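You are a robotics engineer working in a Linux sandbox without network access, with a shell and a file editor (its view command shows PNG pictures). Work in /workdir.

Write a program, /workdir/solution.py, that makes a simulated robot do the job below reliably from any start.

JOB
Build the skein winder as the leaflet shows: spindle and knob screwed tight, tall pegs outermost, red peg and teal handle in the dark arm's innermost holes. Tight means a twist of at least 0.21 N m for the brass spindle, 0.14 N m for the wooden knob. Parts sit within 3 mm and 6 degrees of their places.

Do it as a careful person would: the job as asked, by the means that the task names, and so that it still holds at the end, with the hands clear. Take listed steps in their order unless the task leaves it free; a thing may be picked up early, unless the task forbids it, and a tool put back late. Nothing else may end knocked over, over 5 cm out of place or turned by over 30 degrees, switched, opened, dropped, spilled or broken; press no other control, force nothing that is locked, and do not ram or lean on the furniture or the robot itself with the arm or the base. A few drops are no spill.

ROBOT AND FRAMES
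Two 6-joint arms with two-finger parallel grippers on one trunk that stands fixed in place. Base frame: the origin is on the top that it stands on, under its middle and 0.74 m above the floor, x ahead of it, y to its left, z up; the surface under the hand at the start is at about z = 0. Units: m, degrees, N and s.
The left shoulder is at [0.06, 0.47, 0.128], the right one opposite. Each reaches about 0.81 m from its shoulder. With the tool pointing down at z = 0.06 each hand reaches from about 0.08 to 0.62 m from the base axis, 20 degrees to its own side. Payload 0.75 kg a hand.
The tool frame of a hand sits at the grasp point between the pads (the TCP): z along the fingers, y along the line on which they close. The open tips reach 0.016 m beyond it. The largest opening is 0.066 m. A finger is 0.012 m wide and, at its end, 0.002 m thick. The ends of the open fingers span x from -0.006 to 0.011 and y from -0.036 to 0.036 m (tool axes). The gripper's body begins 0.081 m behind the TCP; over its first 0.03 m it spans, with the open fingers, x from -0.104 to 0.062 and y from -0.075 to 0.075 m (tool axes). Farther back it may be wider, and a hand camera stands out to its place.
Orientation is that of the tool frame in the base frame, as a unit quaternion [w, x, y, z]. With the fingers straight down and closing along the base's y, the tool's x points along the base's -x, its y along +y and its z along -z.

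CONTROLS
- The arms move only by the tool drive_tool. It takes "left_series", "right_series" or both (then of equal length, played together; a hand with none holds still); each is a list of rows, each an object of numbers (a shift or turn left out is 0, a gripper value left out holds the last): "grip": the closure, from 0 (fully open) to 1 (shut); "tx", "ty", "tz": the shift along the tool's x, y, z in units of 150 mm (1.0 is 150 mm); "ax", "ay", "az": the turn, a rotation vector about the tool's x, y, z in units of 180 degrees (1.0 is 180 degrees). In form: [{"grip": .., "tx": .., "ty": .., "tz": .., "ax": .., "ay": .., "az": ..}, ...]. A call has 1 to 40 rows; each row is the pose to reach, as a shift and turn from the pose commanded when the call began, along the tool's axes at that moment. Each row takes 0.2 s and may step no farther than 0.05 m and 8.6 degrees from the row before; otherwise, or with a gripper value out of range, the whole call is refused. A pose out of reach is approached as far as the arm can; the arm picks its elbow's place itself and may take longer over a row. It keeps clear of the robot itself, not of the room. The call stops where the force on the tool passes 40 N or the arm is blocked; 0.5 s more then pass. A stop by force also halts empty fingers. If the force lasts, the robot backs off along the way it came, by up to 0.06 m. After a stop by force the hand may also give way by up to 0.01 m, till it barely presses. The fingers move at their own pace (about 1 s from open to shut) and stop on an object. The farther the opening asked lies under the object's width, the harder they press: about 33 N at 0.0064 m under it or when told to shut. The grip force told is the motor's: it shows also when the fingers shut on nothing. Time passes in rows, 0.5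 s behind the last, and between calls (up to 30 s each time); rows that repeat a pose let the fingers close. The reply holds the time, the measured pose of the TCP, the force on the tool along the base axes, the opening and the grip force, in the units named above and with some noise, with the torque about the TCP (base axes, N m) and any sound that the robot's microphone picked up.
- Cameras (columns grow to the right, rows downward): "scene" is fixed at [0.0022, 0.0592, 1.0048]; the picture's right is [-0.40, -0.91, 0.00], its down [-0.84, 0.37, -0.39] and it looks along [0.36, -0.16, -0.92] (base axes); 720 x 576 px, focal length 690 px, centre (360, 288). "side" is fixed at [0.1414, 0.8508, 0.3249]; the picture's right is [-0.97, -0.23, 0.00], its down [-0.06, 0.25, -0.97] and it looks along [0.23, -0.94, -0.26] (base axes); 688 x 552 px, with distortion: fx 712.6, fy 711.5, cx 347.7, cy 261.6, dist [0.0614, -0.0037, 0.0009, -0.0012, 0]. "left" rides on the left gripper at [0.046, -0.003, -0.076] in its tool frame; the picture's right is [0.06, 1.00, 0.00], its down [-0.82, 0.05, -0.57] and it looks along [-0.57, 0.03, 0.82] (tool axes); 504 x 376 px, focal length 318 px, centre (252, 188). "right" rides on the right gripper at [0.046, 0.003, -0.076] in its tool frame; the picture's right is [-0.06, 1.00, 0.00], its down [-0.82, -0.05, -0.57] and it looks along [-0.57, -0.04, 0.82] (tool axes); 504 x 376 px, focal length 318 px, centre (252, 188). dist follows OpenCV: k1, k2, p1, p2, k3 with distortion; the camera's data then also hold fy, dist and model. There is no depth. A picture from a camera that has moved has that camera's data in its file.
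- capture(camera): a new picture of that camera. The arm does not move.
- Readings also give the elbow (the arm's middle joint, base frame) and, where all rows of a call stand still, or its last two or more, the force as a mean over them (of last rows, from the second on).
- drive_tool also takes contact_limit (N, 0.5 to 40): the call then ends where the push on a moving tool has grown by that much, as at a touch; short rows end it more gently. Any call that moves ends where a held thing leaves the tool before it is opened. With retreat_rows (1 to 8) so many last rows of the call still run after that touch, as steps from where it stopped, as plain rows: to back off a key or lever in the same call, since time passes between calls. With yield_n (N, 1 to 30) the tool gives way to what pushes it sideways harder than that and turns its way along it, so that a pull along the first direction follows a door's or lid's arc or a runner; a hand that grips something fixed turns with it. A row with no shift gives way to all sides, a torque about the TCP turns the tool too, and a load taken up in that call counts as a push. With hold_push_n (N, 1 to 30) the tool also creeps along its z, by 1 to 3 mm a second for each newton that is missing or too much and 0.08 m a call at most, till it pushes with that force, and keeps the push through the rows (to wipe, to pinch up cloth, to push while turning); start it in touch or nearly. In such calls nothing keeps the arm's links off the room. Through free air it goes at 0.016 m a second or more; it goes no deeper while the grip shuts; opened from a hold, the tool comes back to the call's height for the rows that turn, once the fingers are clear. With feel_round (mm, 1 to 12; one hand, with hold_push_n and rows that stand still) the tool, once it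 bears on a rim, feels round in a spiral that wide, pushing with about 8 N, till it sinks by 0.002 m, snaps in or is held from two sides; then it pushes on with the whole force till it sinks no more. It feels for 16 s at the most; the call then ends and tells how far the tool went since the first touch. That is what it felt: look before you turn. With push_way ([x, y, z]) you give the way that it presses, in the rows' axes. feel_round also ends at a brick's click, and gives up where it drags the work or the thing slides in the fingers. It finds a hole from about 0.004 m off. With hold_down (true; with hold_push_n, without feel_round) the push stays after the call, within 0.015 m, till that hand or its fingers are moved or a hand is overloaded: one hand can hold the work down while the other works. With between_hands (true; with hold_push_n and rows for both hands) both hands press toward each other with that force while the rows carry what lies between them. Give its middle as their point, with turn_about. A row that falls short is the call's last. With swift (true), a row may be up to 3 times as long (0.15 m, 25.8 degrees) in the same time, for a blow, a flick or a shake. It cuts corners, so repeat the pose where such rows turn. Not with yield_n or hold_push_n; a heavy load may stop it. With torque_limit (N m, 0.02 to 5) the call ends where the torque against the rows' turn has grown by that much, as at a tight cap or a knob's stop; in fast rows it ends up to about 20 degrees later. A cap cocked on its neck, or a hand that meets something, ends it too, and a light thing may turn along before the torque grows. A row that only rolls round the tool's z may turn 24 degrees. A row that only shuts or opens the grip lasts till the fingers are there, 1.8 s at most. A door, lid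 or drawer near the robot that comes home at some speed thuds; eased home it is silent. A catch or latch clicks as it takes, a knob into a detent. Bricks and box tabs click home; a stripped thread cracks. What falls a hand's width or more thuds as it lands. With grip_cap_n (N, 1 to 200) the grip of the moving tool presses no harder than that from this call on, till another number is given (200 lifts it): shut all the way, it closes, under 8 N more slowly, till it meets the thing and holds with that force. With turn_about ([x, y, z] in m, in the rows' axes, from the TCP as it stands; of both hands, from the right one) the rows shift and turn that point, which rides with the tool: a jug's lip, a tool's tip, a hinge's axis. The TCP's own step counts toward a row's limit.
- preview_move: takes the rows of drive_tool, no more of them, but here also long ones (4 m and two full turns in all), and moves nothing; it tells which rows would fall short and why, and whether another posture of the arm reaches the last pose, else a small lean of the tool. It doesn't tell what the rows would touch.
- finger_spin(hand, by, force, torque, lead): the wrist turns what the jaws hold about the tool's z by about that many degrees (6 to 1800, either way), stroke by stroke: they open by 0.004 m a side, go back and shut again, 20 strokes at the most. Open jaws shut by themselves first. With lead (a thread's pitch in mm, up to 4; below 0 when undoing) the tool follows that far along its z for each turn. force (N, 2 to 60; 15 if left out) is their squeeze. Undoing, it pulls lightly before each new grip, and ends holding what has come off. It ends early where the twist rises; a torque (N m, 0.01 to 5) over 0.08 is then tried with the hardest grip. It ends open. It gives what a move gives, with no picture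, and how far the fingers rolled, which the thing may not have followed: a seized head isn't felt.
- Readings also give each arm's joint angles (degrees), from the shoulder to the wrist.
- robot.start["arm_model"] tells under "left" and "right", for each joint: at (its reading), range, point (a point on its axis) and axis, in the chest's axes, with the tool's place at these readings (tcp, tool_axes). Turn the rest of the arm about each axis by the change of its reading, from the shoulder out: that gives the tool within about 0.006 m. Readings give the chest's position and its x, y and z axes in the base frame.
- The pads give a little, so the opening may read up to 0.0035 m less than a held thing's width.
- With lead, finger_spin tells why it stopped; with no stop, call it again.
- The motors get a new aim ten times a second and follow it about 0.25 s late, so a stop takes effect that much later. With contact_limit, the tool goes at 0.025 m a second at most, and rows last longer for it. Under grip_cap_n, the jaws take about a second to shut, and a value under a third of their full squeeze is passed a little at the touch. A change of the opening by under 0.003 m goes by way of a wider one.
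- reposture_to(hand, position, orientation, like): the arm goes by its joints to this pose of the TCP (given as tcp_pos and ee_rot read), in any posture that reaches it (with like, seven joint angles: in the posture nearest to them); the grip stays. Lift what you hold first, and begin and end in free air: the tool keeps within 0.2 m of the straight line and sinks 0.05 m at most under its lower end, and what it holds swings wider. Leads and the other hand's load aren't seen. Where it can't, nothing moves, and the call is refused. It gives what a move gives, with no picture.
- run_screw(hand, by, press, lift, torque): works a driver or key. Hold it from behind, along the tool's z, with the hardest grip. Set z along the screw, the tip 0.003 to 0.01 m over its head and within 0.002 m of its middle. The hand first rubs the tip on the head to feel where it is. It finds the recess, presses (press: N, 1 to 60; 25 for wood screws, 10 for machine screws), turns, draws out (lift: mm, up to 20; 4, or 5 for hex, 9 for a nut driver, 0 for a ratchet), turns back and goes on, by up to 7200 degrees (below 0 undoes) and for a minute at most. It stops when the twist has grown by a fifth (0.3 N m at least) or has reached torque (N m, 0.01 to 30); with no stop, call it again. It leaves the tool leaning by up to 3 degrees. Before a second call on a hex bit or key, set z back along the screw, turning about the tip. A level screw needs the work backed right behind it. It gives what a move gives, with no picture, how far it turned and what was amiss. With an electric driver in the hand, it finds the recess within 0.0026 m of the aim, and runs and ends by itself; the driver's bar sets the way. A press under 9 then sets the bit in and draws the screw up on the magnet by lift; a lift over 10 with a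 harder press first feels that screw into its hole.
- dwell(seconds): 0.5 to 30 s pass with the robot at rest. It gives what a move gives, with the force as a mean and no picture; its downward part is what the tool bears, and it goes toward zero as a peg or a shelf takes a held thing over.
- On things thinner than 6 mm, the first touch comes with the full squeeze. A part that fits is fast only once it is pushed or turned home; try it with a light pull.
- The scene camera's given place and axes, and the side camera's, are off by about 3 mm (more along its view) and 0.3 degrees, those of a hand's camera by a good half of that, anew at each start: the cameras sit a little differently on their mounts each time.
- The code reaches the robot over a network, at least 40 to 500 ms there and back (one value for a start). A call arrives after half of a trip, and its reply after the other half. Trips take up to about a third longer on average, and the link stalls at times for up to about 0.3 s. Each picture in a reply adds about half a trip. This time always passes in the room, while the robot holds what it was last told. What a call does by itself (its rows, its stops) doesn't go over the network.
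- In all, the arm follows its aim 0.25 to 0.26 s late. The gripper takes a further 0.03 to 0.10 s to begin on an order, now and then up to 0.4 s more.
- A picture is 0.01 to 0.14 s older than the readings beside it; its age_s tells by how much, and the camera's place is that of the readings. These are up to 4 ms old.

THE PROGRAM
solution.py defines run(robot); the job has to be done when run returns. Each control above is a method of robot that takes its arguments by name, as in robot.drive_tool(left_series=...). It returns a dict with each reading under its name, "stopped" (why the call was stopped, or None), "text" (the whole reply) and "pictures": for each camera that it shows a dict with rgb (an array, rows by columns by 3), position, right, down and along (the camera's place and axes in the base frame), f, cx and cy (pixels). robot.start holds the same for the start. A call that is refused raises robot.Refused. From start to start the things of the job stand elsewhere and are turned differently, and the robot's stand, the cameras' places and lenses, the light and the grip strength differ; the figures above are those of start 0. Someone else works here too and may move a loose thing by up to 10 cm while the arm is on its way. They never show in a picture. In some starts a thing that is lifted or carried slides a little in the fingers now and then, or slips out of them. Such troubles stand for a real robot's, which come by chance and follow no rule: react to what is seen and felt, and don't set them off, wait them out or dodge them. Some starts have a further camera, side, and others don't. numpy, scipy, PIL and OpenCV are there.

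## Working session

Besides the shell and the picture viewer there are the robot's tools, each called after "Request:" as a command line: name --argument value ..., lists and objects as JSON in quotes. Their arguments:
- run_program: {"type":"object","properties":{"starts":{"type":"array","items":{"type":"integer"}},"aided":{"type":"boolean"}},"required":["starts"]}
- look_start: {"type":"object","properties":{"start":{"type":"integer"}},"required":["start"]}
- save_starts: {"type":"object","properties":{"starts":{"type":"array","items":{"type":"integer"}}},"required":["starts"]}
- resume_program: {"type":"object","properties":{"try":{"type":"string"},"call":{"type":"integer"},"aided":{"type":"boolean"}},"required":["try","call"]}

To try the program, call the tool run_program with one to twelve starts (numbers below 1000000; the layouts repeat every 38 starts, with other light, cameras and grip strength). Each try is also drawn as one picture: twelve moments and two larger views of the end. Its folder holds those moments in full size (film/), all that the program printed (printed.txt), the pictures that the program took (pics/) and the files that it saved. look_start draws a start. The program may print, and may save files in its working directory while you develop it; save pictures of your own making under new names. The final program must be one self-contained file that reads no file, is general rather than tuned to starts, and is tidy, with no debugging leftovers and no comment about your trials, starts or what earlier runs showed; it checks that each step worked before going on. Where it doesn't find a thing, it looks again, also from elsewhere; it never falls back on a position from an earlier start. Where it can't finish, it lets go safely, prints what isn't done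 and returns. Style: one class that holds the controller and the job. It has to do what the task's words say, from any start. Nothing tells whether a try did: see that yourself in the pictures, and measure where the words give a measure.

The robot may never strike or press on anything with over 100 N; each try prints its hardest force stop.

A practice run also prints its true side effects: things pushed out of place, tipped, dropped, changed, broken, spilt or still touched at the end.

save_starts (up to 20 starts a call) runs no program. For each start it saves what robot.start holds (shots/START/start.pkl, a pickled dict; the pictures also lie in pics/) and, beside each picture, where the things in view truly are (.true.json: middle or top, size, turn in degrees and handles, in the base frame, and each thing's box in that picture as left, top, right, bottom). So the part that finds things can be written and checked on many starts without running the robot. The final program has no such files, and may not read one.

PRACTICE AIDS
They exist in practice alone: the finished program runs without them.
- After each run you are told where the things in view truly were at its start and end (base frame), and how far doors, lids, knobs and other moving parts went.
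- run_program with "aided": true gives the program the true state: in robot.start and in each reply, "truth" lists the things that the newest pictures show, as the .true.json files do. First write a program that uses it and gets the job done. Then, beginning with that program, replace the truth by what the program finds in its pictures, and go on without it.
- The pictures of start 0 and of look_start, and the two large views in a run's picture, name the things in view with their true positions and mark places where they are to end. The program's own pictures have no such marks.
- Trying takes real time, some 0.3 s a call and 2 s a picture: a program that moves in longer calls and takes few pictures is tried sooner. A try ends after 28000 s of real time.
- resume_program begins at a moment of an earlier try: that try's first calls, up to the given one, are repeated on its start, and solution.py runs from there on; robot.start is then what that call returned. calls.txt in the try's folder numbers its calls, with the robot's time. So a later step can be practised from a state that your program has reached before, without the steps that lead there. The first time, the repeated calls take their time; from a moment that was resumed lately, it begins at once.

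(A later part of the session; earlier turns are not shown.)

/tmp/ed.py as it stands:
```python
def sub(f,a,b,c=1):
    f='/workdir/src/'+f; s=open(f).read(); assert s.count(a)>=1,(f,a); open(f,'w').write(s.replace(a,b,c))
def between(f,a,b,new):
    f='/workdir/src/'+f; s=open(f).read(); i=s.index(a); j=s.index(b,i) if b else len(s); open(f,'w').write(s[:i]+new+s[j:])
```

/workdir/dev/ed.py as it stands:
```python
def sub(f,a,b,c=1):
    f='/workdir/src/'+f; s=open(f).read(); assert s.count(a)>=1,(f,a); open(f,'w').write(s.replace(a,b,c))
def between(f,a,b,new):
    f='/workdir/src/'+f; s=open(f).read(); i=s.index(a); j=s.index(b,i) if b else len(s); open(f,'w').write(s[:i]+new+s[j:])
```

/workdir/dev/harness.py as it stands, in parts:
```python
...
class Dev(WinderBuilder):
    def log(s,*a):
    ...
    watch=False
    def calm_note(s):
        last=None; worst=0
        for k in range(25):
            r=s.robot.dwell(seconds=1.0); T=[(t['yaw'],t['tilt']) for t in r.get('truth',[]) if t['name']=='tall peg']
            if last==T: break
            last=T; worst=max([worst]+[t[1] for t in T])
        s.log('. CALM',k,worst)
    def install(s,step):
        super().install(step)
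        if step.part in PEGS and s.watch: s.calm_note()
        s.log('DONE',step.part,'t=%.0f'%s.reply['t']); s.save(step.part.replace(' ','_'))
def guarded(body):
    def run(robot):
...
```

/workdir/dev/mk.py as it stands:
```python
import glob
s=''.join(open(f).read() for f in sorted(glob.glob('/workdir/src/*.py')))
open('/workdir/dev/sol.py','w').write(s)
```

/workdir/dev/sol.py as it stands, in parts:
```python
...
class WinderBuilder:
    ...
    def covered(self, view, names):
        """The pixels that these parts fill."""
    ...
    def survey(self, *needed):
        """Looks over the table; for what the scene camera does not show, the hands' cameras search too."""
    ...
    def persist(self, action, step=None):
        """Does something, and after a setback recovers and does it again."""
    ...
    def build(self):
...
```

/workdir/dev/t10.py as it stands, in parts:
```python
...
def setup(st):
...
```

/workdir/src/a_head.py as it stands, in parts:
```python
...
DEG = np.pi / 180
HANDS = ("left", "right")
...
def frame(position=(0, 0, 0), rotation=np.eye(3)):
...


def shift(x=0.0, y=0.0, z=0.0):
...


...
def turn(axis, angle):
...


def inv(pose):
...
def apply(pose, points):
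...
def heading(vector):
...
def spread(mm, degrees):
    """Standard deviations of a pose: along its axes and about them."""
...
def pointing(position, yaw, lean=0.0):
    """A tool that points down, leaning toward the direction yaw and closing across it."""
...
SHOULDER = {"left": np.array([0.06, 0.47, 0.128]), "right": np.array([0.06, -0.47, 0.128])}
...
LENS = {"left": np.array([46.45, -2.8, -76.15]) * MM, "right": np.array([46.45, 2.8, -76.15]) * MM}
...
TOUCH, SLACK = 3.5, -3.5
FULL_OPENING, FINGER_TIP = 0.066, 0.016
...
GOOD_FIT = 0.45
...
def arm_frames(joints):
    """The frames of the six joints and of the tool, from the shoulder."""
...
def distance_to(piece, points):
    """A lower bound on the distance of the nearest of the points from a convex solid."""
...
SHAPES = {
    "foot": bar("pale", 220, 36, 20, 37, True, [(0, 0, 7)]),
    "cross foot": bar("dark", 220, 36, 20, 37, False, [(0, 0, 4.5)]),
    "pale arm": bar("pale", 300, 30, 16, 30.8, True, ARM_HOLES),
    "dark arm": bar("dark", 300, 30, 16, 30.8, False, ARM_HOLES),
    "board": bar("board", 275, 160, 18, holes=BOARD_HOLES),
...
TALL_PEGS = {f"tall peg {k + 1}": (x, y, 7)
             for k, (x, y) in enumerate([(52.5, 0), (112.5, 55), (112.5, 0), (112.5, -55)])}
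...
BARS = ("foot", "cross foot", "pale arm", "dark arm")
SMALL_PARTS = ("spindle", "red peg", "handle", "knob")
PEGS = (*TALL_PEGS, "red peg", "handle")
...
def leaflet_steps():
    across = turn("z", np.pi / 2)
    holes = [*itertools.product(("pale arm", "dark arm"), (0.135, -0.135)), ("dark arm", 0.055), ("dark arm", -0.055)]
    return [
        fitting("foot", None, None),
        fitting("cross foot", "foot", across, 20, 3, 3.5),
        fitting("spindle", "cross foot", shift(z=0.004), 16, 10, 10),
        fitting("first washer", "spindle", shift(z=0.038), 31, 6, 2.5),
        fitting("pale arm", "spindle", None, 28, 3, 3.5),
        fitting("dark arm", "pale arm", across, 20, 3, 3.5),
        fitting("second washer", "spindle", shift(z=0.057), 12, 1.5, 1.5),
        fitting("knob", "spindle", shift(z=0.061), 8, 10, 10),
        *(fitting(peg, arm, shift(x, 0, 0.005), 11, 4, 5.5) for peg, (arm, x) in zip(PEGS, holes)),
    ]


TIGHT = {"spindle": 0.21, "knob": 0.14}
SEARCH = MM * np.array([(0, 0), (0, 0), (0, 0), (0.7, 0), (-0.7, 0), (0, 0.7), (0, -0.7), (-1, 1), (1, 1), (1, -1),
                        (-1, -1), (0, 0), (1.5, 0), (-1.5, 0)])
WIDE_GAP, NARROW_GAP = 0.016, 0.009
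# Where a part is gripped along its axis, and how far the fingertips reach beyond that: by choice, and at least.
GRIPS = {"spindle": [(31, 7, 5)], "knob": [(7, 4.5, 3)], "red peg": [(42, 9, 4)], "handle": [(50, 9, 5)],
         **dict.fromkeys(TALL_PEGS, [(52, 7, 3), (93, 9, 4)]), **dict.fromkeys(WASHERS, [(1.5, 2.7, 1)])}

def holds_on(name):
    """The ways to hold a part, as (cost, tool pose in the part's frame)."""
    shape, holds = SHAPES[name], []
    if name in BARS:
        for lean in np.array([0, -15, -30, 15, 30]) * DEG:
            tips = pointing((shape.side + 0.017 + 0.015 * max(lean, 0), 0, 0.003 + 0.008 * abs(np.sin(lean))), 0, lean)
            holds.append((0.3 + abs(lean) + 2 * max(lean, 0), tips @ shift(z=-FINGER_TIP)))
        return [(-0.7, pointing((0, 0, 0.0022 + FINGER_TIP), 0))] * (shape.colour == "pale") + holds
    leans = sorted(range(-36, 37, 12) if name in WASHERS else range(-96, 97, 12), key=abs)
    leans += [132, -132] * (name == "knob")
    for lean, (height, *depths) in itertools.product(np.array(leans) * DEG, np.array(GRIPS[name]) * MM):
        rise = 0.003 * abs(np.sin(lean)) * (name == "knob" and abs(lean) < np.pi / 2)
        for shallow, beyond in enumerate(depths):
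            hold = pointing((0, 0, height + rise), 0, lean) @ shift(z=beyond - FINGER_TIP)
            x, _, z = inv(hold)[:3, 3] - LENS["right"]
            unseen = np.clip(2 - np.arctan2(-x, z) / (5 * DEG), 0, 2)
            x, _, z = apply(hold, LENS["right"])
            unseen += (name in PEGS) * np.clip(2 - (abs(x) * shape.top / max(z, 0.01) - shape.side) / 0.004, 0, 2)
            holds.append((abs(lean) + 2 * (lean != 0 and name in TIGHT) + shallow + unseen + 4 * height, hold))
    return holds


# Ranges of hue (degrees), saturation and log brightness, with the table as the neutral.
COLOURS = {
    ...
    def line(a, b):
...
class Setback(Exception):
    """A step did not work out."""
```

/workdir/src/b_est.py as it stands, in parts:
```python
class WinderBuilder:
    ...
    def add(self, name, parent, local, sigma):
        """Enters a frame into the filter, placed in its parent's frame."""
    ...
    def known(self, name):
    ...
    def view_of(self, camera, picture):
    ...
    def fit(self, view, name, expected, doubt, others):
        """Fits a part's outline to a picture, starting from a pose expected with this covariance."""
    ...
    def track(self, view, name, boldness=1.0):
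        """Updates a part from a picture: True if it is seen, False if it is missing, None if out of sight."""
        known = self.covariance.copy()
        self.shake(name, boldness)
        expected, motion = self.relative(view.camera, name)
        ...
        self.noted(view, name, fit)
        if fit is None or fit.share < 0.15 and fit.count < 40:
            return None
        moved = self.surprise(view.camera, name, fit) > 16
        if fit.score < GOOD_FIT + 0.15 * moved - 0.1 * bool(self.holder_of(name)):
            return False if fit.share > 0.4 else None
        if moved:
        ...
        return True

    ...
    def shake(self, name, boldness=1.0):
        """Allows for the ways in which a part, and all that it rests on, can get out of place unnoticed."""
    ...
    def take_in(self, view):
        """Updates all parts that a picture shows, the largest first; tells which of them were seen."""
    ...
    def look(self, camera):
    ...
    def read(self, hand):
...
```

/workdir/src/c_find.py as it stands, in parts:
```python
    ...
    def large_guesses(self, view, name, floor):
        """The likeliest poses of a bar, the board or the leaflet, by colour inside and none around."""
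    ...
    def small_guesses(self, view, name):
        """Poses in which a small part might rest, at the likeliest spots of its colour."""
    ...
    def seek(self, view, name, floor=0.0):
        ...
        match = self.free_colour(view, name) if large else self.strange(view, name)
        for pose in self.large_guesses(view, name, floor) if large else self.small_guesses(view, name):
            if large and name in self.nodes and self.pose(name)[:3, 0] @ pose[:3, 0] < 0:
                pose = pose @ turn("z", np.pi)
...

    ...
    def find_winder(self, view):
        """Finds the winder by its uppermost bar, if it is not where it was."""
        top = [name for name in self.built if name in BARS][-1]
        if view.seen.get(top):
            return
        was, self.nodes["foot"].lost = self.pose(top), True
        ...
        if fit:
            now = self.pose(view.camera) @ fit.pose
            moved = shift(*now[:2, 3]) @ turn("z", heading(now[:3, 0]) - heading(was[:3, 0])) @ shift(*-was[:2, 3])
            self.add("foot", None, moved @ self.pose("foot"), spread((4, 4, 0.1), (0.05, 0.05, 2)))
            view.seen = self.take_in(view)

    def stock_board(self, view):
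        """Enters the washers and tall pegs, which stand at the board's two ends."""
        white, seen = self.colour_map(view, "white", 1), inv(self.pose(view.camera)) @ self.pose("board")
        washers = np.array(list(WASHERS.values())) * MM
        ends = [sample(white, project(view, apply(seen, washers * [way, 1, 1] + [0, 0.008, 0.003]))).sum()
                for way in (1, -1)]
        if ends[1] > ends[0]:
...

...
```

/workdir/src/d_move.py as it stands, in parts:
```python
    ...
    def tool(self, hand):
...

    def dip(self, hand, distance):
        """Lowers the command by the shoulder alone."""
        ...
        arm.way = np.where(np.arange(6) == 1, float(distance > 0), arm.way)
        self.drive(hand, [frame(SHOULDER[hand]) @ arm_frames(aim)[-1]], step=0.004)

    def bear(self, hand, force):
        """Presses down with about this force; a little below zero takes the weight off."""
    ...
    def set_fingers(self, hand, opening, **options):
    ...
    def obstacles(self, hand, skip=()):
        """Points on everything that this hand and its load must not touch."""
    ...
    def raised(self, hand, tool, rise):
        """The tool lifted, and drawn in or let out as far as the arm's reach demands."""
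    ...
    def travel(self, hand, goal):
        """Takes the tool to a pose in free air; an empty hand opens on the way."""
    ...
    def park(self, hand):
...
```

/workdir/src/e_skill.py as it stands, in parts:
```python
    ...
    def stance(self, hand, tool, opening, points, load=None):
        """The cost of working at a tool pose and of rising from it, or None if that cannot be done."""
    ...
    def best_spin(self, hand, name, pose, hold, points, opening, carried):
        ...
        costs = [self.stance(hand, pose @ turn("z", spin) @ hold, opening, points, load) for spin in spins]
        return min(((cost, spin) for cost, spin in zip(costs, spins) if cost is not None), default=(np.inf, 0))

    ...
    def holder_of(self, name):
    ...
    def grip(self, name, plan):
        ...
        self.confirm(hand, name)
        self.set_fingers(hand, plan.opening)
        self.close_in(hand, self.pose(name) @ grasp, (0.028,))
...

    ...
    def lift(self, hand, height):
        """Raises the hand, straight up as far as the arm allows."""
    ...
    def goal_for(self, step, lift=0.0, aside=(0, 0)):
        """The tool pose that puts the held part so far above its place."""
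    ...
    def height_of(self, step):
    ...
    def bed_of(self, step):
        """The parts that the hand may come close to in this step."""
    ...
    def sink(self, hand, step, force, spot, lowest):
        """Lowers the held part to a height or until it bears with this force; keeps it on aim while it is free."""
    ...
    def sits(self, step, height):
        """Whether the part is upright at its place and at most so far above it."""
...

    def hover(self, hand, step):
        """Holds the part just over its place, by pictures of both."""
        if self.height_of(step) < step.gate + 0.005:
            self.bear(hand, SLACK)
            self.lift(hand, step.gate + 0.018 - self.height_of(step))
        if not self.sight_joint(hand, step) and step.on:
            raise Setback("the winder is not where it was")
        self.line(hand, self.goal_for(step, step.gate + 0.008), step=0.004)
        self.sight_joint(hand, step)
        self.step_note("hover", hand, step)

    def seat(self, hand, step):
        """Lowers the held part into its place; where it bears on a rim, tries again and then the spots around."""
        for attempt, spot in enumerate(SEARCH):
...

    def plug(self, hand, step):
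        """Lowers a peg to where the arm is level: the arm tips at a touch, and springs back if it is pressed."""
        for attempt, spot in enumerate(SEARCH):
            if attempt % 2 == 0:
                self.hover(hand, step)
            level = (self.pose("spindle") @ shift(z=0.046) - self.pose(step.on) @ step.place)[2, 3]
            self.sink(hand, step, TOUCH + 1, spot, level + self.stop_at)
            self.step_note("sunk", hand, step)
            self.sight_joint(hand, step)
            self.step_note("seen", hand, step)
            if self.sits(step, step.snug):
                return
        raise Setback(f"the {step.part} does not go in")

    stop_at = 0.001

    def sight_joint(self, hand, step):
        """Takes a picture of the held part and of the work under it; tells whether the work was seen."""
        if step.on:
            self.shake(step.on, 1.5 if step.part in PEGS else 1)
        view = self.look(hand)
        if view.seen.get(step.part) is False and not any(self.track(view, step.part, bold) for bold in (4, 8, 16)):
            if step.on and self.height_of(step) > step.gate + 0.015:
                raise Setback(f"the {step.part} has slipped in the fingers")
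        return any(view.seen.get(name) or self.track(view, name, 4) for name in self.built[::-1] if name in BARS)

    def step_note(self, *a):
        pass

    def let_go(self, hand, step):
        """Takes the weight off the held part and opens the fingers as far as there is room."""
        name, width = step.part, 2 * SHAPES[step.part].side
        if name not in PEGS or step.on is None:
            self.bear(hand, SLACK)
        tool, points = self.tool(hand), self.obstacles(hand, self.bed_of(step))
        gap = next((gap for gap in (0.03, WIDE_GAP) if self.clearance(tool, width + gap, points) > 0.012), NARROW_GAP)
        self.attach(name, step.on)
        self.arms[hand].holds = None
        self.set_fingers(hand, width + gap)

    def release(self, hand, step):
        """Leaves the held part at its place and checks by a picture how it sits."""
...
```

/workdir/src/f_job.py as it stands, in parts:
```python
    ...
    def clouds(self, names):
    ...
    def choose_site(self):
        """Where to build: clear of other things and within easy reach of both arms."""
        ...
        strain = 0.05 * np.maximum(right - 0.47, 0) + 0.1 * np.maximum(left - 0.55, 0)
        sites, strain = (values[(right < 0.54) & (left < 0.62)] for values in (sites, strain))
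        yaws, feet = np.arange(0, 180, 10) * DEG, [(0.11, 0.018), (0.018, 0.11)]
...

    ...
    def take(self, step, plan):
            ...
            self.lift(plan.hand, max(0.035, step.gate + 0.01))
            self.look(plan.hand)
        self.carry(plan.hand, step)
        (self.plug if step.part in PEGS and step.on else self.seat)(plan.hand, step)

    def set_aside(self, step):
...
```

```bash
cd /workdir/dev; cp -r ../src src_bak2; cat > e1.py <<'E'
from ed import *
# grips and visibility
sub('a_head.py','[(52, 7, 3), (93, 9, 4)]','[(93, 9, 4), (52, 7, 3), (28, 7, 3)]')
between('a_head.py','''            x, _, z = inv(hold)[:3, 3] - LENS["right"]''','''    return holds


# Ranges''','''            x, _, z = apply(inv(hold), [0, 0, -0.01 * (name in PEGS)]) - LENS["right"]
            unseen = np.clip(((14 if name in PEGS else 10) - np.arctan2(-x, z) / DEG) / 4, 0, 2 + (name in PEGS))
            if name in PEGS:
                x, _, z = apply(hold, LENS["right"])
                unseen += np.clip(2 - (abs(x) * shape.top / max(z, 0.01) - shape.side) / 0.004, lean < 0, 2)
            holds.append((abs(lean) + 2 * (lean != 0 and name in TIGHT) + shallow + unseen - 3 * height, hold))
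''')
sub('a_head.py','shift(x, 0, 0.005), 11, 4, 5.5)','shift(x, 0, 0.005), 11, 7, 3)')
sub('a_head.py','WIDE_GAP, NARROW_GAP = 0.016, 0.009','WIDE_GAP, NARROW_GAP = 0.016, 0.009\nLOOSE_GRIP, FULL_GRIP = 2, 200')
# low contrast pegs
sub('b_est.py','''        if fit.score < GOOD_FIT + 0.15 * moved - 0.1 * bool(self.holder_of(name)):''',
'''        if fit.score < GOOD_FIT + 0.15 * moved - 0.12 * bool(self.holder_of(name) or name in TALL_PEGS):''')
sub('b_est.py','''        if fit is None or fit.share < 0.15 and fit.count < 40:''','''        if fit is None or fit.share < 0.15 and fit.count < (20 if fit.score > 0.75 else 40):''')
# last known pose as a guess
sub('c_find.py','''        for pose in self.large_guesses(view, name, floor) if large else self.small_guesses(view, name):
''','''        guesses = self.large_guesses(view, name, floor) if large else self.small_guesses(view, name)
        if name in self.nodes and self.nodes[name].parent == "board":
            guesses.append(self.pose(name))
        for pose in guesses:
''')
between('c_find.py','''        if fit:
            now = self.pose(view.camera) @ fit.pose''','''    def stock_board''','''        if fit:
            now = self.pose(view.camera) @ fit.pose
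            spun = turn("z", heading(now[:3, 0]) - heading(was[:3, 0]))
            if "pale arm" in self.built and np.linalg.norm((now - was)[:2, 3]) < 0.015:
                self.add("pale arm", "spindle", spun @ self.nodes["pale arm"].local, spread(0.3, (1, 1, 2)))
                spun = np.eye(4)
            moved = shift(*now[:2, 3]) @ spun @ shift(*-was[:2, 3])
            self.add("foot", None, moved @ self.pose("foot"), spread((4, 4, 0.1), (0.05, 0.05, 2)))
            view.seen = self.take_in(view)

''')
# slow dip
sub('d_move.py','''    def dip(self, hand, distance):''','''    def dip(self, hand, distance, step=0.004):''')
sub('d_move.py','''arm_frames(aim)[-1]], step=0.004)''','''arm_frames(aim)[-1]], step=step)''')
sub('e_skill.py','''        return min(((cost, spin) for cost, spin in zip(costs, spins) if cost is not None), default=(np.inf, 0))''',
'''        stiff = 0.4 * (carried and name in PEGS)
        return min(((cost + stiff * abs(np.sin(spin)), spin) for cost, spin in zip(costs, spins) if cost is not None),
                   default=(np.inf, 0))''')
between('e_skill.py','''    def hover(self''','''    def seat(self''','''    def hover(self, hand, step):
        """Holds the part just over its place, by pictures of both."""
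        if self.height_of(step) < step.gate + 0.005:
            self.bear(hand, SLACK)
            self.lift(hand, step.gate + 0.018 - self.height_of(step))
        if self.sight_joint(hand, step) is False:
            raise Setback("the winder is not where it was")
        self.line(hand, self.goal_for(step, step.gate + 0.008), step=0.004)
        if not self.sight_joint(hand, step) and step.on:
            raise Setback("the winder cannot be seen")
        self.step_note("hover", hand, step)

''')
between('e_skill.py','''    def plug(self''','''    def step_note''','''    def plug(self, hand, step):
        """Lowers a loosely held peg partway into its hole, from where it slides home when it is let go.

        The winder's arms tip at a touch, and shake their pegs out if they spring back."""
        self.set_fingers(hand, 0, grip_cap_n=LOOSE_GRIP)
        for spot in SEARCH:
            self.hover(hand, step)
            level = (self.pose("spindle") @ shift(z=0.046) - self.pose(step.on) @ step.place)[2, 3]
            self.sink(hand, step, TOUCH + 1, spot, level + 0.004)
            self.step_note("sunk", hand, step)
            self.sight_joint(hand, step)
            self.step_note("seen", hand, step)
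            if self.sits(step, step.snug):
                return
            self.dip(hand, -0.016, step=0.001)
        raise Setback(f"the {step.part} does not go in")

    def steady(self):
        """Stops the arms from rocking: presses them flat on both sides of the knob and lets up slowly."""
        centre = frame(self.pose("spindle")[:3, 3]) @ turn("z", heading(self.pose("pale arm")[:3, 0]))
        points, options = self.obstacles(HANDS[0], self.bed_of(self.steps[-1])), []
        for hand, yaw in itertools.product(HANDS, (np.pi / 2, -np.pi / 2)):
            goal = centre @ pointing((0, 0, 0.057 + FINGER_TIP), yaw)
            if (cost := self.stance(hand, goal, 0.05, points)) is not None:
                options.append((cost + 5 * np.linalg.norm((self.tool(hand) - goal)[:3, 3]), hand, goal))
        if options:
            _, hand, goal = min(options, key=lambda option: option[0])
            self.park(HANDS[hand == "left"])
            self.travel(hand, self.raised(hand, goal, 0.04))
            self.line(hand, shift(z=0.002) @ goal, step=0.008, grip=1 - 0.05 / FULL_OPENING)
            self.bear(hand, 8)
            self.step_note("steadied", hand, None)
            self.dip(hand, -0.016, step=0.001)
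            self.lift(hand, 0.04)

    def sight_joint(self, hand, step):
        """Takes a picture of the held part and of the work under it: True if that is seen, False if it is missing."""
        if step.on:
            self.shake(step.on, 1.5 if step.part in PEGS else 1)
        view = self.look(hand)
        if view.seen.get(step.part) is False and not any(self.track(view, step.part, bold) for bold in (4, 8, 16)):
            if step.on and self.height_of(step) > step.gate + 0.015:
                raise Setback(f"the {step.part} has slipped in the fingers")
        bars = [name for name in self.built[::-1] if name in BARS and step.on]
        if any(view.seen.get(name) or self.track(view, name, 4) for name in bars):
            return True
        return False if False in map(view.seen.get, bars) else None

''')
sub('e_skill.py','''        self.set_fingers(hand, width + gap)

    def release''','''        self.set_fingers(hand, width + gap, grip_cap_n=FULL_GRIP)

    def release''')
sub('e_skill.py','''        self.set_fingers(hand, plan.opening)''','''        self.set_fingers(hand, plan.opening, grip_cap_n=FULL_GRIP)''')
sub('f_job.py','''            self.look(plan.hand)
        self.carry''','''            self.look(plan.hand)
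        if step.on:
            self.find_winder(self.look("scene"))
        self.carry''')
sub('c_find.py','''        if view.seen.get(top):
            return''','''        if view.seen.get(top) is not False:
            return''')
sub('f_job.py','''        sites, strain = (values''','''        strain += 13 * np.maximum(0.225 - np.linalg.norm(sites, axis=1), 0) ** 2
        sites, strain = (values''')
E
python3 e1.py; python3 mk.py; cat > t15.py <<'E'
from t10 import *
for st in range(38):
    b=setup(st)
    if [n for n in SHAPES if not b.known(n) and n!='leaflet']: print(st,'miss'); continue
    P=b.choose_site(); mv=[]
    for s,pl in ((b.steps[0],P),(b.steps[1],P@turn('z',np.pi/2))):
        for o in BARS[1:]+SMALL_PARTS:
            if o!=s.part and distance_to(SHAPES[s.part].box,apply(inv(pl)@b.pose(o),SHAPES[o].cloud))<.004: mv.append(o[:4])
    c=P[:2,3]
    lf=np.linalg.norm(b.clouds(['leaflet']).get('leaflet',np.ones((1,3))*9)[:,:2]-c,axis=1).min()
    print(st,(c*1000).round().astype(int),'r%.0f'%(1000*np.linalg.norm(c)),'R%.0f'%(1000*np.linalg.norm(c-SHOULDER['right'][:2])),*set(mv),end=' | ',flush=True)
E
python3 t15.py
```

```text
0 [290 -53] r295 R476 | 1 [220  -5] r220 R492 | 2 [230  24] r231 R523 | 3 [390 -43] r392 R539 | 4 [230 -24] r231 R477 | 5 [310 -43] r313 R494 | 6 [220 -53] r226 R447 | 7 [250 -43] r254 R467 | 8 [270 -24] r271 R493 | 9 [230   5] r230 R504 | 10 [250 -43] r254 R467 | 11 [230 -43] r234 R459 | 12 [220 -53] r226 R447 | 13 [290 -24] r291 R502 | 14 [240 -43] r244 R463 | 15 [220 -53] r226 R447 | 16 [330  -5] r330 R538 | 17 [230  14] r230 R513 | 18 [250 -43] r254 R467 | 19 [220  43] r224 R538 | 20 [230 -34] r232 R468 | 21 [230 -34] r232 R468 | 22 [220  14] r220 R510 | 23 [230 -34] r232 R468 | 24 [300 -34] r302 R498 | 25 [ 190 -111] r220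 R382 | 26 [230 -14] r230 R486 | 27 [240  14] r240 R517 | 28 [270 -43] r273 R475 | 29 [230  -5] r230 R495 | 30 [230 -43] r234 R459 | 31 [220 -53] r226 R447 | 
Still running in the background as job /tmp/bash_jobs.1000/b82a6ea235a6 (pid 7370).
```

```bash
cd /workdir/dev; kill -- -$(cat /tmp/bash_jobs.1000/b82a6ea235a6/pid); cat > e2.py <<'E'
from ed import *
sub('e_skill.py','''    def steady(self):''','''    def rocking(self):
        """Whether the winder moves between two pictures."""
        first = self.view_of("scene", self.robot.capture(camera="scene")["pictures"]["scene"])
        self.robot.dwell(seconds=0.5)
        second = self.view_of("scene", self.robot.capture(camera="scene")["pictures"]["scene"])
        change = cv2.GaussianBlur(first.tone - second.tone, (0, 0), 1.5)
        change = np.abs(change - np.median(change, (0, 1))).max(2)
        winder = (self.covered(second, self.built) > 0) & (second.blind == 0)
        self.step_note("stir %.3f %.3f %d" % (np.percentile(change[winder], 98), np.percentile(change[::3, ::3], 90), winder.sum()), "left", None)
        return False

    def steady(self):''')
E
python3 e2.py; python3 mk.py; python3 - <<'E'
s=open('harness.py').read()
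a=s.index('    def calm_note(s):'); b=s.index('    def install(s,step):')
s=s[:a]+'''    def calm_note(s,n=3):
        last=None; worst=0
        for k in range(n+1):
            r=s.robot.dwell(seconds=0.5); T=[(t['yaw'],t['tilt']) for t in r.get('truth',[]) if t['name'] in ('tall peg','red peg','teal handle')]
            if last==T: break
            last=T; worst=max([worst]+[t[1] for t in T])
        else: k=99
        s.log('. CALM',k,worst); return k
'''+s[b:]
s=s.replace("if step.part in PEGS and s.watch: s.calm_note()","""if step.part in PEGS and s.watch:
            s.rocking()
            if s.calm_note()==99: s.steady(); s.rocking(); s.calm_note()""")
open('harness.py','w').write(s)
E
cat > ../solution.py <<'E'
import sys; sys.path.insert(0,'/workdir/dev')
from harness import *
def flick(b,depth):
    hand='right'; b.park('left')
    c=frame(b.pose("spindle")[:3,3])@turn("z",heading(b.pose("pale arm")[:3,0]))
    pts=b.obstacles(hand,b.bed_of(b.steps[-1])); best=None
    for x in (.06,-.06):
        for yaw in range(0,360,45):
            g=c@pointing((x,0,.057+FINGER_TIP),yaw*DEG); k=b.stance(hand,g,0,pts)
            if k is not None and (best is None or k<best[0]): best=k,g
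    g=best[1]; b.travel(hand,b.raised(hand,g,.04)); b.set_fingers(hand,0); b.line(hand,shift(z=.003)@g,step=.008)
    b.bear(hand,depth); b.log('. FLICK P%.0f'%b.arms[hand].push); b.dip(hand,-.03,step=.03)
    b.lift(hand,.03); b.set_fingers(hand,.066); b.rocking()
    if b.calm_note()==99: b.steady(); b.rocking(); b.calm_note()
    b.survey()
@guarded
def run(b):
    b.watch=True
    b.build(); b.log('. BUILT')
    for step in [b.steps[k] for k in (13,12,13)]:
        b.built.remove(step.part)
        b.persist(lambda: b.install(step), step)
    flick(b,6)
E
```

```text
(no output)
```

Request:
run_program --starts '[1,5,7,10,13,19,22,24]' --aided true

```text
start 1: the program ran to its end; ended at 1631 s after 958 calls; force stops 0; side effects: none; picture: runs/036_start1/film.png
truly, at the start (base frame, m): winder foot middle [0.244, 0.018, 0.01], turned 177.0 degrees; cross foot middle [0.477, 0.054, 0.01], turned -79.0 degrees; nylon washer middle [0.19, -0.194, 0.028], turned -88.0 degrees; nylon washer middle [0.192, -0.264, 0.028], turned -88.0 degrees; pale arm middle [0.264, 0.145, 0.008], turned -21.0 degrees; dark arm middle [0.258, 0.313, 0.008], turned -7.0 degrees; tall peg middle [0.402, -0.166, 0.057], turned -88.0 degrees; tall peg middle [0.404, -0.221, 0.057], turned -88.0 degrees; tall peg middle [0.406, -0.276, 0.057], turned -88.0 degrees; tall peg middle [0.344, -0.223, 0.057], turned -88.0 degrees; red peg middle [0.267, -0.344, 0.024], turned -150.0 degrees; teal handle middle [0.484, -0.21, 0.034], turned 33.0 degrees; brass spindle middle [0.296, -0.053, 0.034], turned 13.0 degrees; wooden knob middle [0.402, -0.386, 0.01], turned 104.0 degrees; peg board middle [0.291, -0.225, 0.013], turned -88.0 degrees; skein winder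 leaflet middle [0.647, -0.023, 0.133], turned -90.0 degrees
truly, at the end (base frame, m): winder foot middle [0.234, -0.031, 0.01], turned -168.0 degrees; cross foot middle [0.234, -0.031, 0.01], turned -78.0 degrees; nylon washer middle [0.234, -0.031, 0.043], turned -36.0 degrees; nylon washer middle [0.234, -0.032, 0.062], turned -42.0 degrees; pale arm middle [0.234, -0.031, 0.053], turned -138.0 degrees; dark arm middle [0.234, -0.031, 0.053], turned -47.0 degrees; tall peg middle [0.401, -0.166, 0.057], turned -88.0 degrees; tall peg middle [0.404, -0.221, 0.057], turned -88.0 degrees; tall peg middle [0.406, -0.276, 0.057], turned -88.0 degrees; tall peg middle [0.134, -0.122, 0.098], turned -47.0 degrees; red peg middle [0.267, -0.344, 0.024], turned -150.0 degrees; teal handle middle [0.484, -0.21, 0.034], turned 33.0 degrees; brass spindle middle [0.234, -0.031, 0.038], turned 34.0 degrees; wooden knob middle [0.234, -0.031, 0.075], turned 133.0 degrees; peg board middle [0.291, -0.225, 0.013], turned -88.0 degrees; roof frame middle [0.298, 0.477, 0.025], turned -90.0 degrees

start 5: the program ran to its end; ended at 2333 s after 1448 calls; force stops 0; side effects: none; picture: runs/036_start5/film.png
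truly, at the start (base frame, m): winder foot middle [0.429, -0.017, 0.01], turned -133.0 degrees; cross foot middle [0.197, -0.024, 0.01], turned 28.0 degrees; nylon washer middle [0.234, -0.222, 0.028], turned -89.0 degrees; nylon washer middle [0.235, -0.292, 0.028], turned -89.0 degrees; pale arm middle [0.318, 0.203, 0.008], turned -6.0 degrees; dark arm middle [0.341, 0.329, 0.008], turned 3.0 degrees; tall peg middle [0.447, -0.199, 0.057], turned -89.0 degrees; tall peg middle [0.448, -0.254, 0.057], turned -89.0 degrees; tall peg middle [0.449, -0.309, 0.057], turned -89.0 degrees; tall peg middle [0.388, -0.255, 0.057], turned -89.0 degrees; red peg middle [0.652, -0.271, 0.024], turned -59.0 degrees; teal handle middle [0.42, -0.383, 0.034], turned 72.0 degrees; brass spindle middle [0.247, -0.403, 0.034], turned 53.0 degrees; wooden knob middle [0.465, -0.156, 0.01], turned -99.0 degrees; yellow bird middle [0.388, 0.503, 0.04], turned -90.0 degrees; slotted arch middle [0.443, 0.477, 0.035], turned -90.0 degrees
truly, at the end (base frame, m): winder foot middle [0.32, -0.022, 0.01], turned -141.0 degrees; cross foot middle [0.32, -0.023, 0.01], turned 129.0 degrees; nylon washer middle [0.32, -0.022, 0.043], turned -57.0 degrees; nylon washer middle [0.32, -0.023, 0.062], turned -79.0 degrees; pale arm middle [0.32, -0.022, 0.053], turned -169.0 degrees; dark arm middle [0.32, -0.023, 0.053], turned 100.0 degrees; tall peg middle [0.453, 0.003, 0.099], turned 171.0 degrees; tall peg middle [0.295, 0.11, 0.1], turned -61.0 degrees; tall peg middle [0.344, -0.156, 0.099], turned -143.0 degrees; tall peg middle [0.142, -0.107, 0.008], turned -117.0 degrees; red peg middle [0.31, 0.032, 0.074], turned 160.0 degrees; teal handle middle [0.33, -0.077, 0.083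], turned 159.0 degrees; brass spindle middle [0.32, -0.022, 0.038], turned 78.0 degrees; wooden knob middle [0.32, -0.022, 0.075], turned 24.0 degrees; roof frame middle [0.298, 0.477, 0.025], turned -90.0 degrees; yellow bird middle [0.388, 0.503, 0.04], turned -90.0 degrees

start 7: the program ran to its end; ended at 1851 s after 1184 calls; force stops 0; side effects: none; picture: runs/036_start7/film.png
truly, at the start (base frame, m): winder foot middle [0.316, -0.033, 0.01], turned -82.0 degrees; cross foot middle [0.198, 0.062, 0.01], turned -108.0 degrees; nylon washer middle [0.234, -0.245, 0.028], turned -90.0 degrees; nylon washer middle [0.233, -0.315, 0.028], turned -90.0 degrees; pale arm middle [0.222, 0.221, 0.008], turned 4.0 degrees; dark arm middle [0.358, 0.356, 0.008], turned 1.0 degrees; tall peg middle [0.447, -0.225, 0.057], turned -90.0 degrees; tall peg middle [0.446, -0.28, 0.057], turned -90.0 degrees; tall peg middle [0.446, -0.335, 0.057], turned -90.0 degrees; tall peg middle [0.386, -0.28, 0.057], turned -90.0 degrees; red peg middle [0.398, -0.095, 0.024], turned 159.0 degrees; teal handle middle [0.131, -0.305, 0.034], turned -110.0 degrees; brass spindle middle [0.298, -0.421, 0.014], turned 179.0 degrees; wooden knob middle [0.136, -0.217, 0.01], turned 17.0 degrees; slotted arch middle [0.393, 0.477, 0.035], turned -90.0 degrees; yellow bird middle [0.338, 0.503, 0.04], turned -90.0 degrees
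truly, at the end (base frame, m): winder foot middle [0.251, -0.036, 0.01], turned -132.0 degrees; cross foot middle [0.251, -0.036, 0.01], turned 138.0 degrees; nylon washer middle [0.25, -0.036, 0.043], turned -59.0 degrees; nylon washer middle [0.251, -0.036, 0.062], turned -81.0 degrees; pale arm middle [0.25, -0.036, 0.053], turned -164.0 degrees; dark arm middle [0.25, -0.036, 0.053], turned 106.0 degrees; tall peg middle [0.38, 0.001, 0.099], turned -134.0 degrees; tall peg middle [0.212, 0.094, 0.099], turned -83.0 degrees; tall peg middle [0.289, -0.166, 0.099], turned -90.0 degrees; tall peg middle [0.058, -0.038, 0.008], turned 160.0 degrees; red peg middle [0.235, 0.017, 0.074], turned 132.0 degrees; teal handle middle [0.167, -0.238, 0.011], turned 45.0 degrees; brass spindle middle [0.251, -0.036, 0.038], turned -173.0 degrees; wooden knob middle [0.251, -0.036, 0.075], turned -13.0 degrees; peg board middle [0.333, -0.281, 0.013], turned -90.0 degrees; yellow bird middle [0.338, 0.503, 0.04], turned -90.0 degrees

start 10: the program ran to its end; ended at 1993 s after 1377 calls; force stops 0; side effects: winder peg on the floor; picture: runs/036_start10/film.png
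truly, at the start (base frame, m): winder foot middle [0.316, 0.003, 0.01], turned -91.0 degrees; cross foot middle [0.215, 0.093, 0.01], turned -107.0 degrees; nylon washer middle [0.229, -0.25, 0.028], turned -99.0 degrees; nylon washer middle [0.218, -0.319, 0.028], turned -99.0 degrees; pale arm middle [0.381, 0.342, 0.008], turned -2.0 degrees; dark arm middle [0.308, 0.273, 0.008], turned -1.0 degrees; tall peg middle [0.443, -0.266, 0.057], turned -99.0 degrees; tall peg middle [0.434, -0.32, 0.057], turned -99.0 degrees; tall peg middle [0.425, -0.374, 0.057], turned -99.0 degrees; tall peg middle [0.375, -0.31, 0.057], turned -99.0 degrees; red peg middle [0.359, 0.164, 0.024], turned -127.0 degrees; teal handle middle [0.38, -0.014, 0.034], turned -124.0 degrees; brass spindle middle [0.055, -0.11, 0.034], turned -29.0 degrees; wooden knob middle [0.44, -0.133, 0.01], turned 123.0 degrees; slotted arch middle [0.393, 0.477, 0.035], turned -90.0 degrees; yellow bird middle [0.338, 0.503, 0.04], turned -90.0 degrees
truly, at the end (base frame, m): winder foot middle [0.258, -0.044, 0.01], turned -133.0 degrees; cross foot middle [0.258, -0.044, 0.01], turned 137.0 degrees; nylon washer middle [0.258, -0.043, 0.043], turned -52.0 degrees; nylon washer middle [0.257, -0.043, 0.062], turned -5.0 degrees; pale arm middle [0.258, -0.044, 0.053], turned -123.0 degrees; dark arm middle [0.258, -0.044, 0.053], turned 147.0 degrees; tall peg middle [0.185, -0.158, 0.099], turned 87.0 degrees; tall peg middle [0.144, 0.029, 0.099], turned 137.0 degrees; tall peg middle [0.371, -0.117, 0.099], turned 145.0 degrees; tall peg middle [-0.159, -0.151, -0.732], turned 142.0 degrees; red peg middle [0.211, -0.014, 0.074], turned -151.0 degrees; teal handle middle [0.304, -0.073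, 0.083], turned 163.0 degrees; brass spindle middle [0.258, -0.044, 0.038], turned -52.0 degrees; wooden knob middle [0.258, -0.044, 0.075], turned 26.0 degrees; peg board middle [0.323, -0.302, 0.013], turned -100.0 degrees; yellow bird middle [0.338, 0.503, 0.04], turned -90.0 degrees

start 13: the program ran to its end; ended at 1810 s after 1349 calls; force stops 0; side effects: none; picture: runs/036_start13/film.png
truly, at the start (base frame, m): winder foot middle [0.273, 0.065, 0.01], turned 13.0 degrees; cross foot middle [0.304, 0.147, 0.01], turned -3.0 degrees; nylon washer middle [0.233, -0.196, 0.028], turned -85.0 degrees; nylon washer middle [0.239, -0.266, 0.028], turned -85.0 degrees; pale arm middle [0.267, 0.255, 0.008], turned 2.0 degrees; dark arm middle [0.161, 0.331, 0.008], turned 176.0 degrees; tall peg middle [0.444, -0.159, 0.057], turned -85.0 degrees; tall peg middle [0.449, -0.214, 0.057], turned -85.0 degrees; tall peg middle [0.453, -0.269, 0.057], turned -85.0 degrees; tall peg middle [0.389, -0.219, 0.057], turned -85.0 degrees; red peg middle [0.155, -0.211, 0.024], turned 175.0 degrees; teal handle middle [0.385, -0.012, 0.034], turned 13.0 degrees; brass spindle middle [0.429, -0.38, 0.034], turned -6.0 degrees; wooden knob middle [0.199, -0.03, 0.01], turned -71.0 degrees; slotted arch middle [0.393, 0.477, 0.035], turned -90.0 degrees; yellow bird middle [0.338, 0.503, 0.04], turned -90.0 degrees
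truly, at the end (base frame, m): winder foot middle [0.3, -0.026, 0.01], turned -134.0 degrees; cross foot middle [0.3, -0.026, 0.01], turned 136.0 degrees; nylon washer middle [0.3, -0.027, 0.043], turned -51.0 degrees; nylon washer middle [0.3, -0.027, 0.062], turned -92.0 degrees; pale arm middle [0.3, -0.026, 0.053], turned -151.0 degrees; dark arm middle [0.3, -0.026, 0.053], turned -61.0 degrees; tall peg middle [0.418, 0.04, 0.099], turned -142.0 degrees; tall peg middle [0.234, 0.091, 0.1], turned -74.0 degrees; tall peg middle [0.367, -0.144, 0.099], turned -144.0 degrees; tall peg middle [0.147, 0.014, 0.008], turned 1.0 degrees; red peg middle [0.273, 0.021, 0.074], turned 93.0 degrees; teal handle middle [0.327, -0.074, 0.083], turned 164.0 degrees; brass spindle middle [0.3, -0.026, 0.038], turned -3.0 degrees; wooden knob middle [0.3, -0.026, 0.075], turned -119.0 degrees; yellow bird middle [0.338, 0.503, 0.04], turned -90.0 degrees; roof frame middle [0.248, 0.477, 0.025], turned -90.0 degrees

start 19: the program ran to its end; ended at 2124 s after 1422 calls; force stops 0; side effects: none; picture: runs/036_start19/film.png
truly, at the start (base frame, m): winder foot middle [0.424, 0.021, 0.01], turned -129.0 degrees; cross foot middle [0.288, 0.155, 0.01], turned 0.0 degrees; nylon washer middle [0.205, -0.285, 0.028], turned -73.0 degrees; nylon washer middle [0.225, -0.352, 0.028], turned -73.0 degrees; pale arm middle [0.397, 0.215, 0.008], turned -4.0 degrees; dark arm middle [0.437, 0.328, 0.008], turned -15.0 degrees; tall peg middle [0.404, -0.205, 0.057], turned -73.0 degrees; tall peg middle [0.42, -0.257, 0.057], turned -73.0 degrees; tall peg middle [0.435, -0.31, 0.057], turned -73.0 degrees; tall peg middle [0.362, -0.275, 0.057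], turned -73.0 degrees; red peg middle [0.257, -0.415, 0.007], turned 34.0 degrees; teal handle middle [0.262, -0.053, 0.034], turned 149.0 degrees; brass spindle middle [0.605, -0.344, 0.034], turned -36.0 degrees; wooden knob middle [0.202, -0.124, 0.01], turned -160.0 degrees; yellow bird middle [0.388, 0.503, 0.04], turned -90.0 degrees; slotted arch middle [0.443, 0.477, 0.035], turned -90.0 degrees
truly, at the end (base frame, m): winder foot middle [0.222, 0.029, 0.01], turned -34.0 degrees; cross foot middle [0.222, 0.029, 0.01], turned 57.0 degrees; nylon washer middle [0.222, 0.03, 0.043], turned -47.0 degrees; nylon washer middle [0.222, 0.029, 0.062], turned 155.0 degrees; pale arm middle [0.222, 0.029, 0.053], turned -88.0 degrees; dark arm middle [0.222, 0.029, 0.053], turned -177.0 degrees; tall peg middle [0.218, 0.164, 0.099], turned -79.0 degrees; tall peg middle [0.087, 0.023, 0.1], turned -41.0 degrees; tall peg middle [0.357, 0.035, 0.099], turned -88.0 degrees; tall peg middle [0.299, -0.104, 0.008], turned 46.0 degrees; red peg middle [0.167, 0.027, 0.074], turned -105.0 degrees; teal handle middle [0.334, 0.008, 0.011], turned -60.0 degrees; brass spindle middle [0.222, 0.029, 0.038], turned -111.0 degrees; wooden knob middle [0.222, 0.029, 0.075], turned 136.0 degrees; peg board middle [0.312, -0.29, 0.013], turned -73.0 degrees; skein winder leaflet middle [0.636, -0.077, 0.133], turned -92.0 degrees

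start 22: the program ran to its end; ended at 1408 s after 793 calls; force stops 0; side effects: none; picture: runs/036_start22/film.png
truly, at the start (base frame, m): winder foot middle [0.282, 0.046, 0.01], turned 170.0 degrees; cross foot middle [0.485, -0.04, 0.01], turned -100.0 degrees; nylon washer middle [0.28, -0.273, 0.028], turned -90.0 degrees; nylon washer middle [0.28, -0.343, 0.028], turned -90.0 degrees; pale arm middle [0.261, 0.167, 0.008], turned -19.0 degrees; dark arm middle [0.416, 0.275, 0.008], turned -1.0 degrees; tall peg middle [0.493, -0.253, 0.057], turned -90.0 degrees; tall peg middle [0.493, -0.308, 0.057], turned -90.0 degrees; tall peg middle [0.493, -0.363, 0.057], turned -90.0 degrees; tall peg middle [0.433, -0.308, 0.057], turned -90.0 degrees; red peg middle [0.542, -0.318, 0.024], turned 35.0 degrees; teal handle middle [0.436, -0.45, 0.034], turned -70.0 degrees; brass spindle middle [0.093, -0.304, 0.034], turned 138.0 degrees; wooden knob middle [0.26, -0.073, 0.01], turned -7.0 degrees; yellow bird middle [0.388, 0.453, 0.04], turned -90.0 degrees; slotted arch middle [0.443, 0.427, 0.035], turned -90.0 degrees
truly, at the end (base frame, m): winder foot middle [0.233, 0.026, 0.01], turned 77.0 degrees; cross foot middle [0.232, 0.027, 0.01], turned -13.0 degrees; nylon washer middle [0.232, 0.027, 0.043], turned -39.0 degrees; nylon washer middle [0.233, 0.026, 0.062], turned -45.0 degrees; pale arm middle [0.233, 0.027, 0.053], turned -110.0 degrees; dark arm middle [0.233, 0.027, 0.053], turned -21.0 degrees; tall peg middle [0.493, -0.253, 0.057], turned -90.0 degrees; tall peg middle [0.493, -0.308, 0.057], turned -90.0 degrees; tall peg middle [0.493, -0.363, 0.057], turned -90.0 degrees; tall peg middle [0.433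, -0.308, 0.057], turned -90.0 degrees; red peg middle [0.542, -0.318, 0.024], turned 35.0 degrees; teal handle middle [0.436, -0.45, 0.034], turned -70.0 degrees; brass spindle middle [0.233, 0.026, 0.038], turned -158.0 degrees; wooden knob middle [0.233, 0.026, 0.075], turned 59.0 degrees; peg board middle [0.38, -0.308, 0.013], turned -90.0 degrees; roof frame middle [0.298, 0.427, 0.025], turned -90.0 degrees

start 24: the program ran to its end; ended at 1643 s after 882 calls; force stops 0; side effects: none; picture: runs/036_start24/film.png
truly, at the start (base frame, m): winder foot middle [0.203, -0.093, 0.01], turned -10.0 degrees; cross foot middle [0.42, 0.066, 0.01], turned -53.0 degrees; nylon washer middle [0.262, -0.22, 0.028], turned -88.0 degrees; nylon washer middle [0.265, -0.29, 0.028], turned -88.0 degrees; pale arm middle [0.357, 0.226, 0.008], turned -4.0 degrees; dark arm middle [0.333, 0.316, 0.008], turned 3.0 degrees; tall peg middle [0.474, -0.191, 0.057], turned -88.0 degrees; tall peg middle [0.476, -0.246, 0.057], turned -88.0 degrees; tall peg middle [0.479, -0.301, 0.057], turned -88.0 degrees; tall peg middle [0.416, -0.249, 0.057], turned -88.0 degrees; red peg middle [0.229, 0.018, 0.024], turned -50.0 degrees; teal handle middle [0.172, -0.174, 0.034], turned 36.0 degrees; brass spindle middle [0.438, -0.362, 0.034], turned 138.0 degrees; wooden knob middle [0.587, -0.326, 0.01], turned -72.0 degrees; yellow bird middle [0.388, 0.503, 0.04], turned -90.0 degrees; slotted arch middle [0.443, 0.477, 0.035], turned -90.0 degrees
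truly, at the end (base frame, m): winder foot middle [0.311, -0.02, 0.01], turned 108.0 degrees; cross foot middle [0.31, -0.021, 0.01], turned 18.0 degrees; nylon washer middle [0.311, -0.02, 0.043], turned -57.0 degrees; nylon washer middle [0.31, -0.02, 0.062], turned -158.0 degrees; pale arm middle [0.311, -0.02, 0.053], turned -77.0 degrees; dark arm middle [0.311, -0.02, 0.053], turned -168.0 degrees; tall peg middle [0.474, -0.191, 0.057], turned -87.0 degrees; tall peg middle [0.476, -0.246, 0.057], turned -87.0 degrees; tall peg middle [0.479, -0.301, 0.057], turned -87.0 degrees; tall peg middle [0.343, -0.147, 0.1], turned 13.0 degrees; red peg middle [0.229, 0.018, 0.024], turned -50.0 degrees; teal handle middle [0.172, -0.174, 0.034], turned 36.0 degrees; brass spindle middle [0.311, -0.02, 0.038], turned 171.0 degrees; wooden knob middle [0.311, -0.02, 0.075], turned -129.0 degrees; peg board middle [0.364, -0.251, 0.013], turned -87.0 degrees; skein winder leaflet middle [0.635, -0.046, 0.133], turned -89.0 degrees
```

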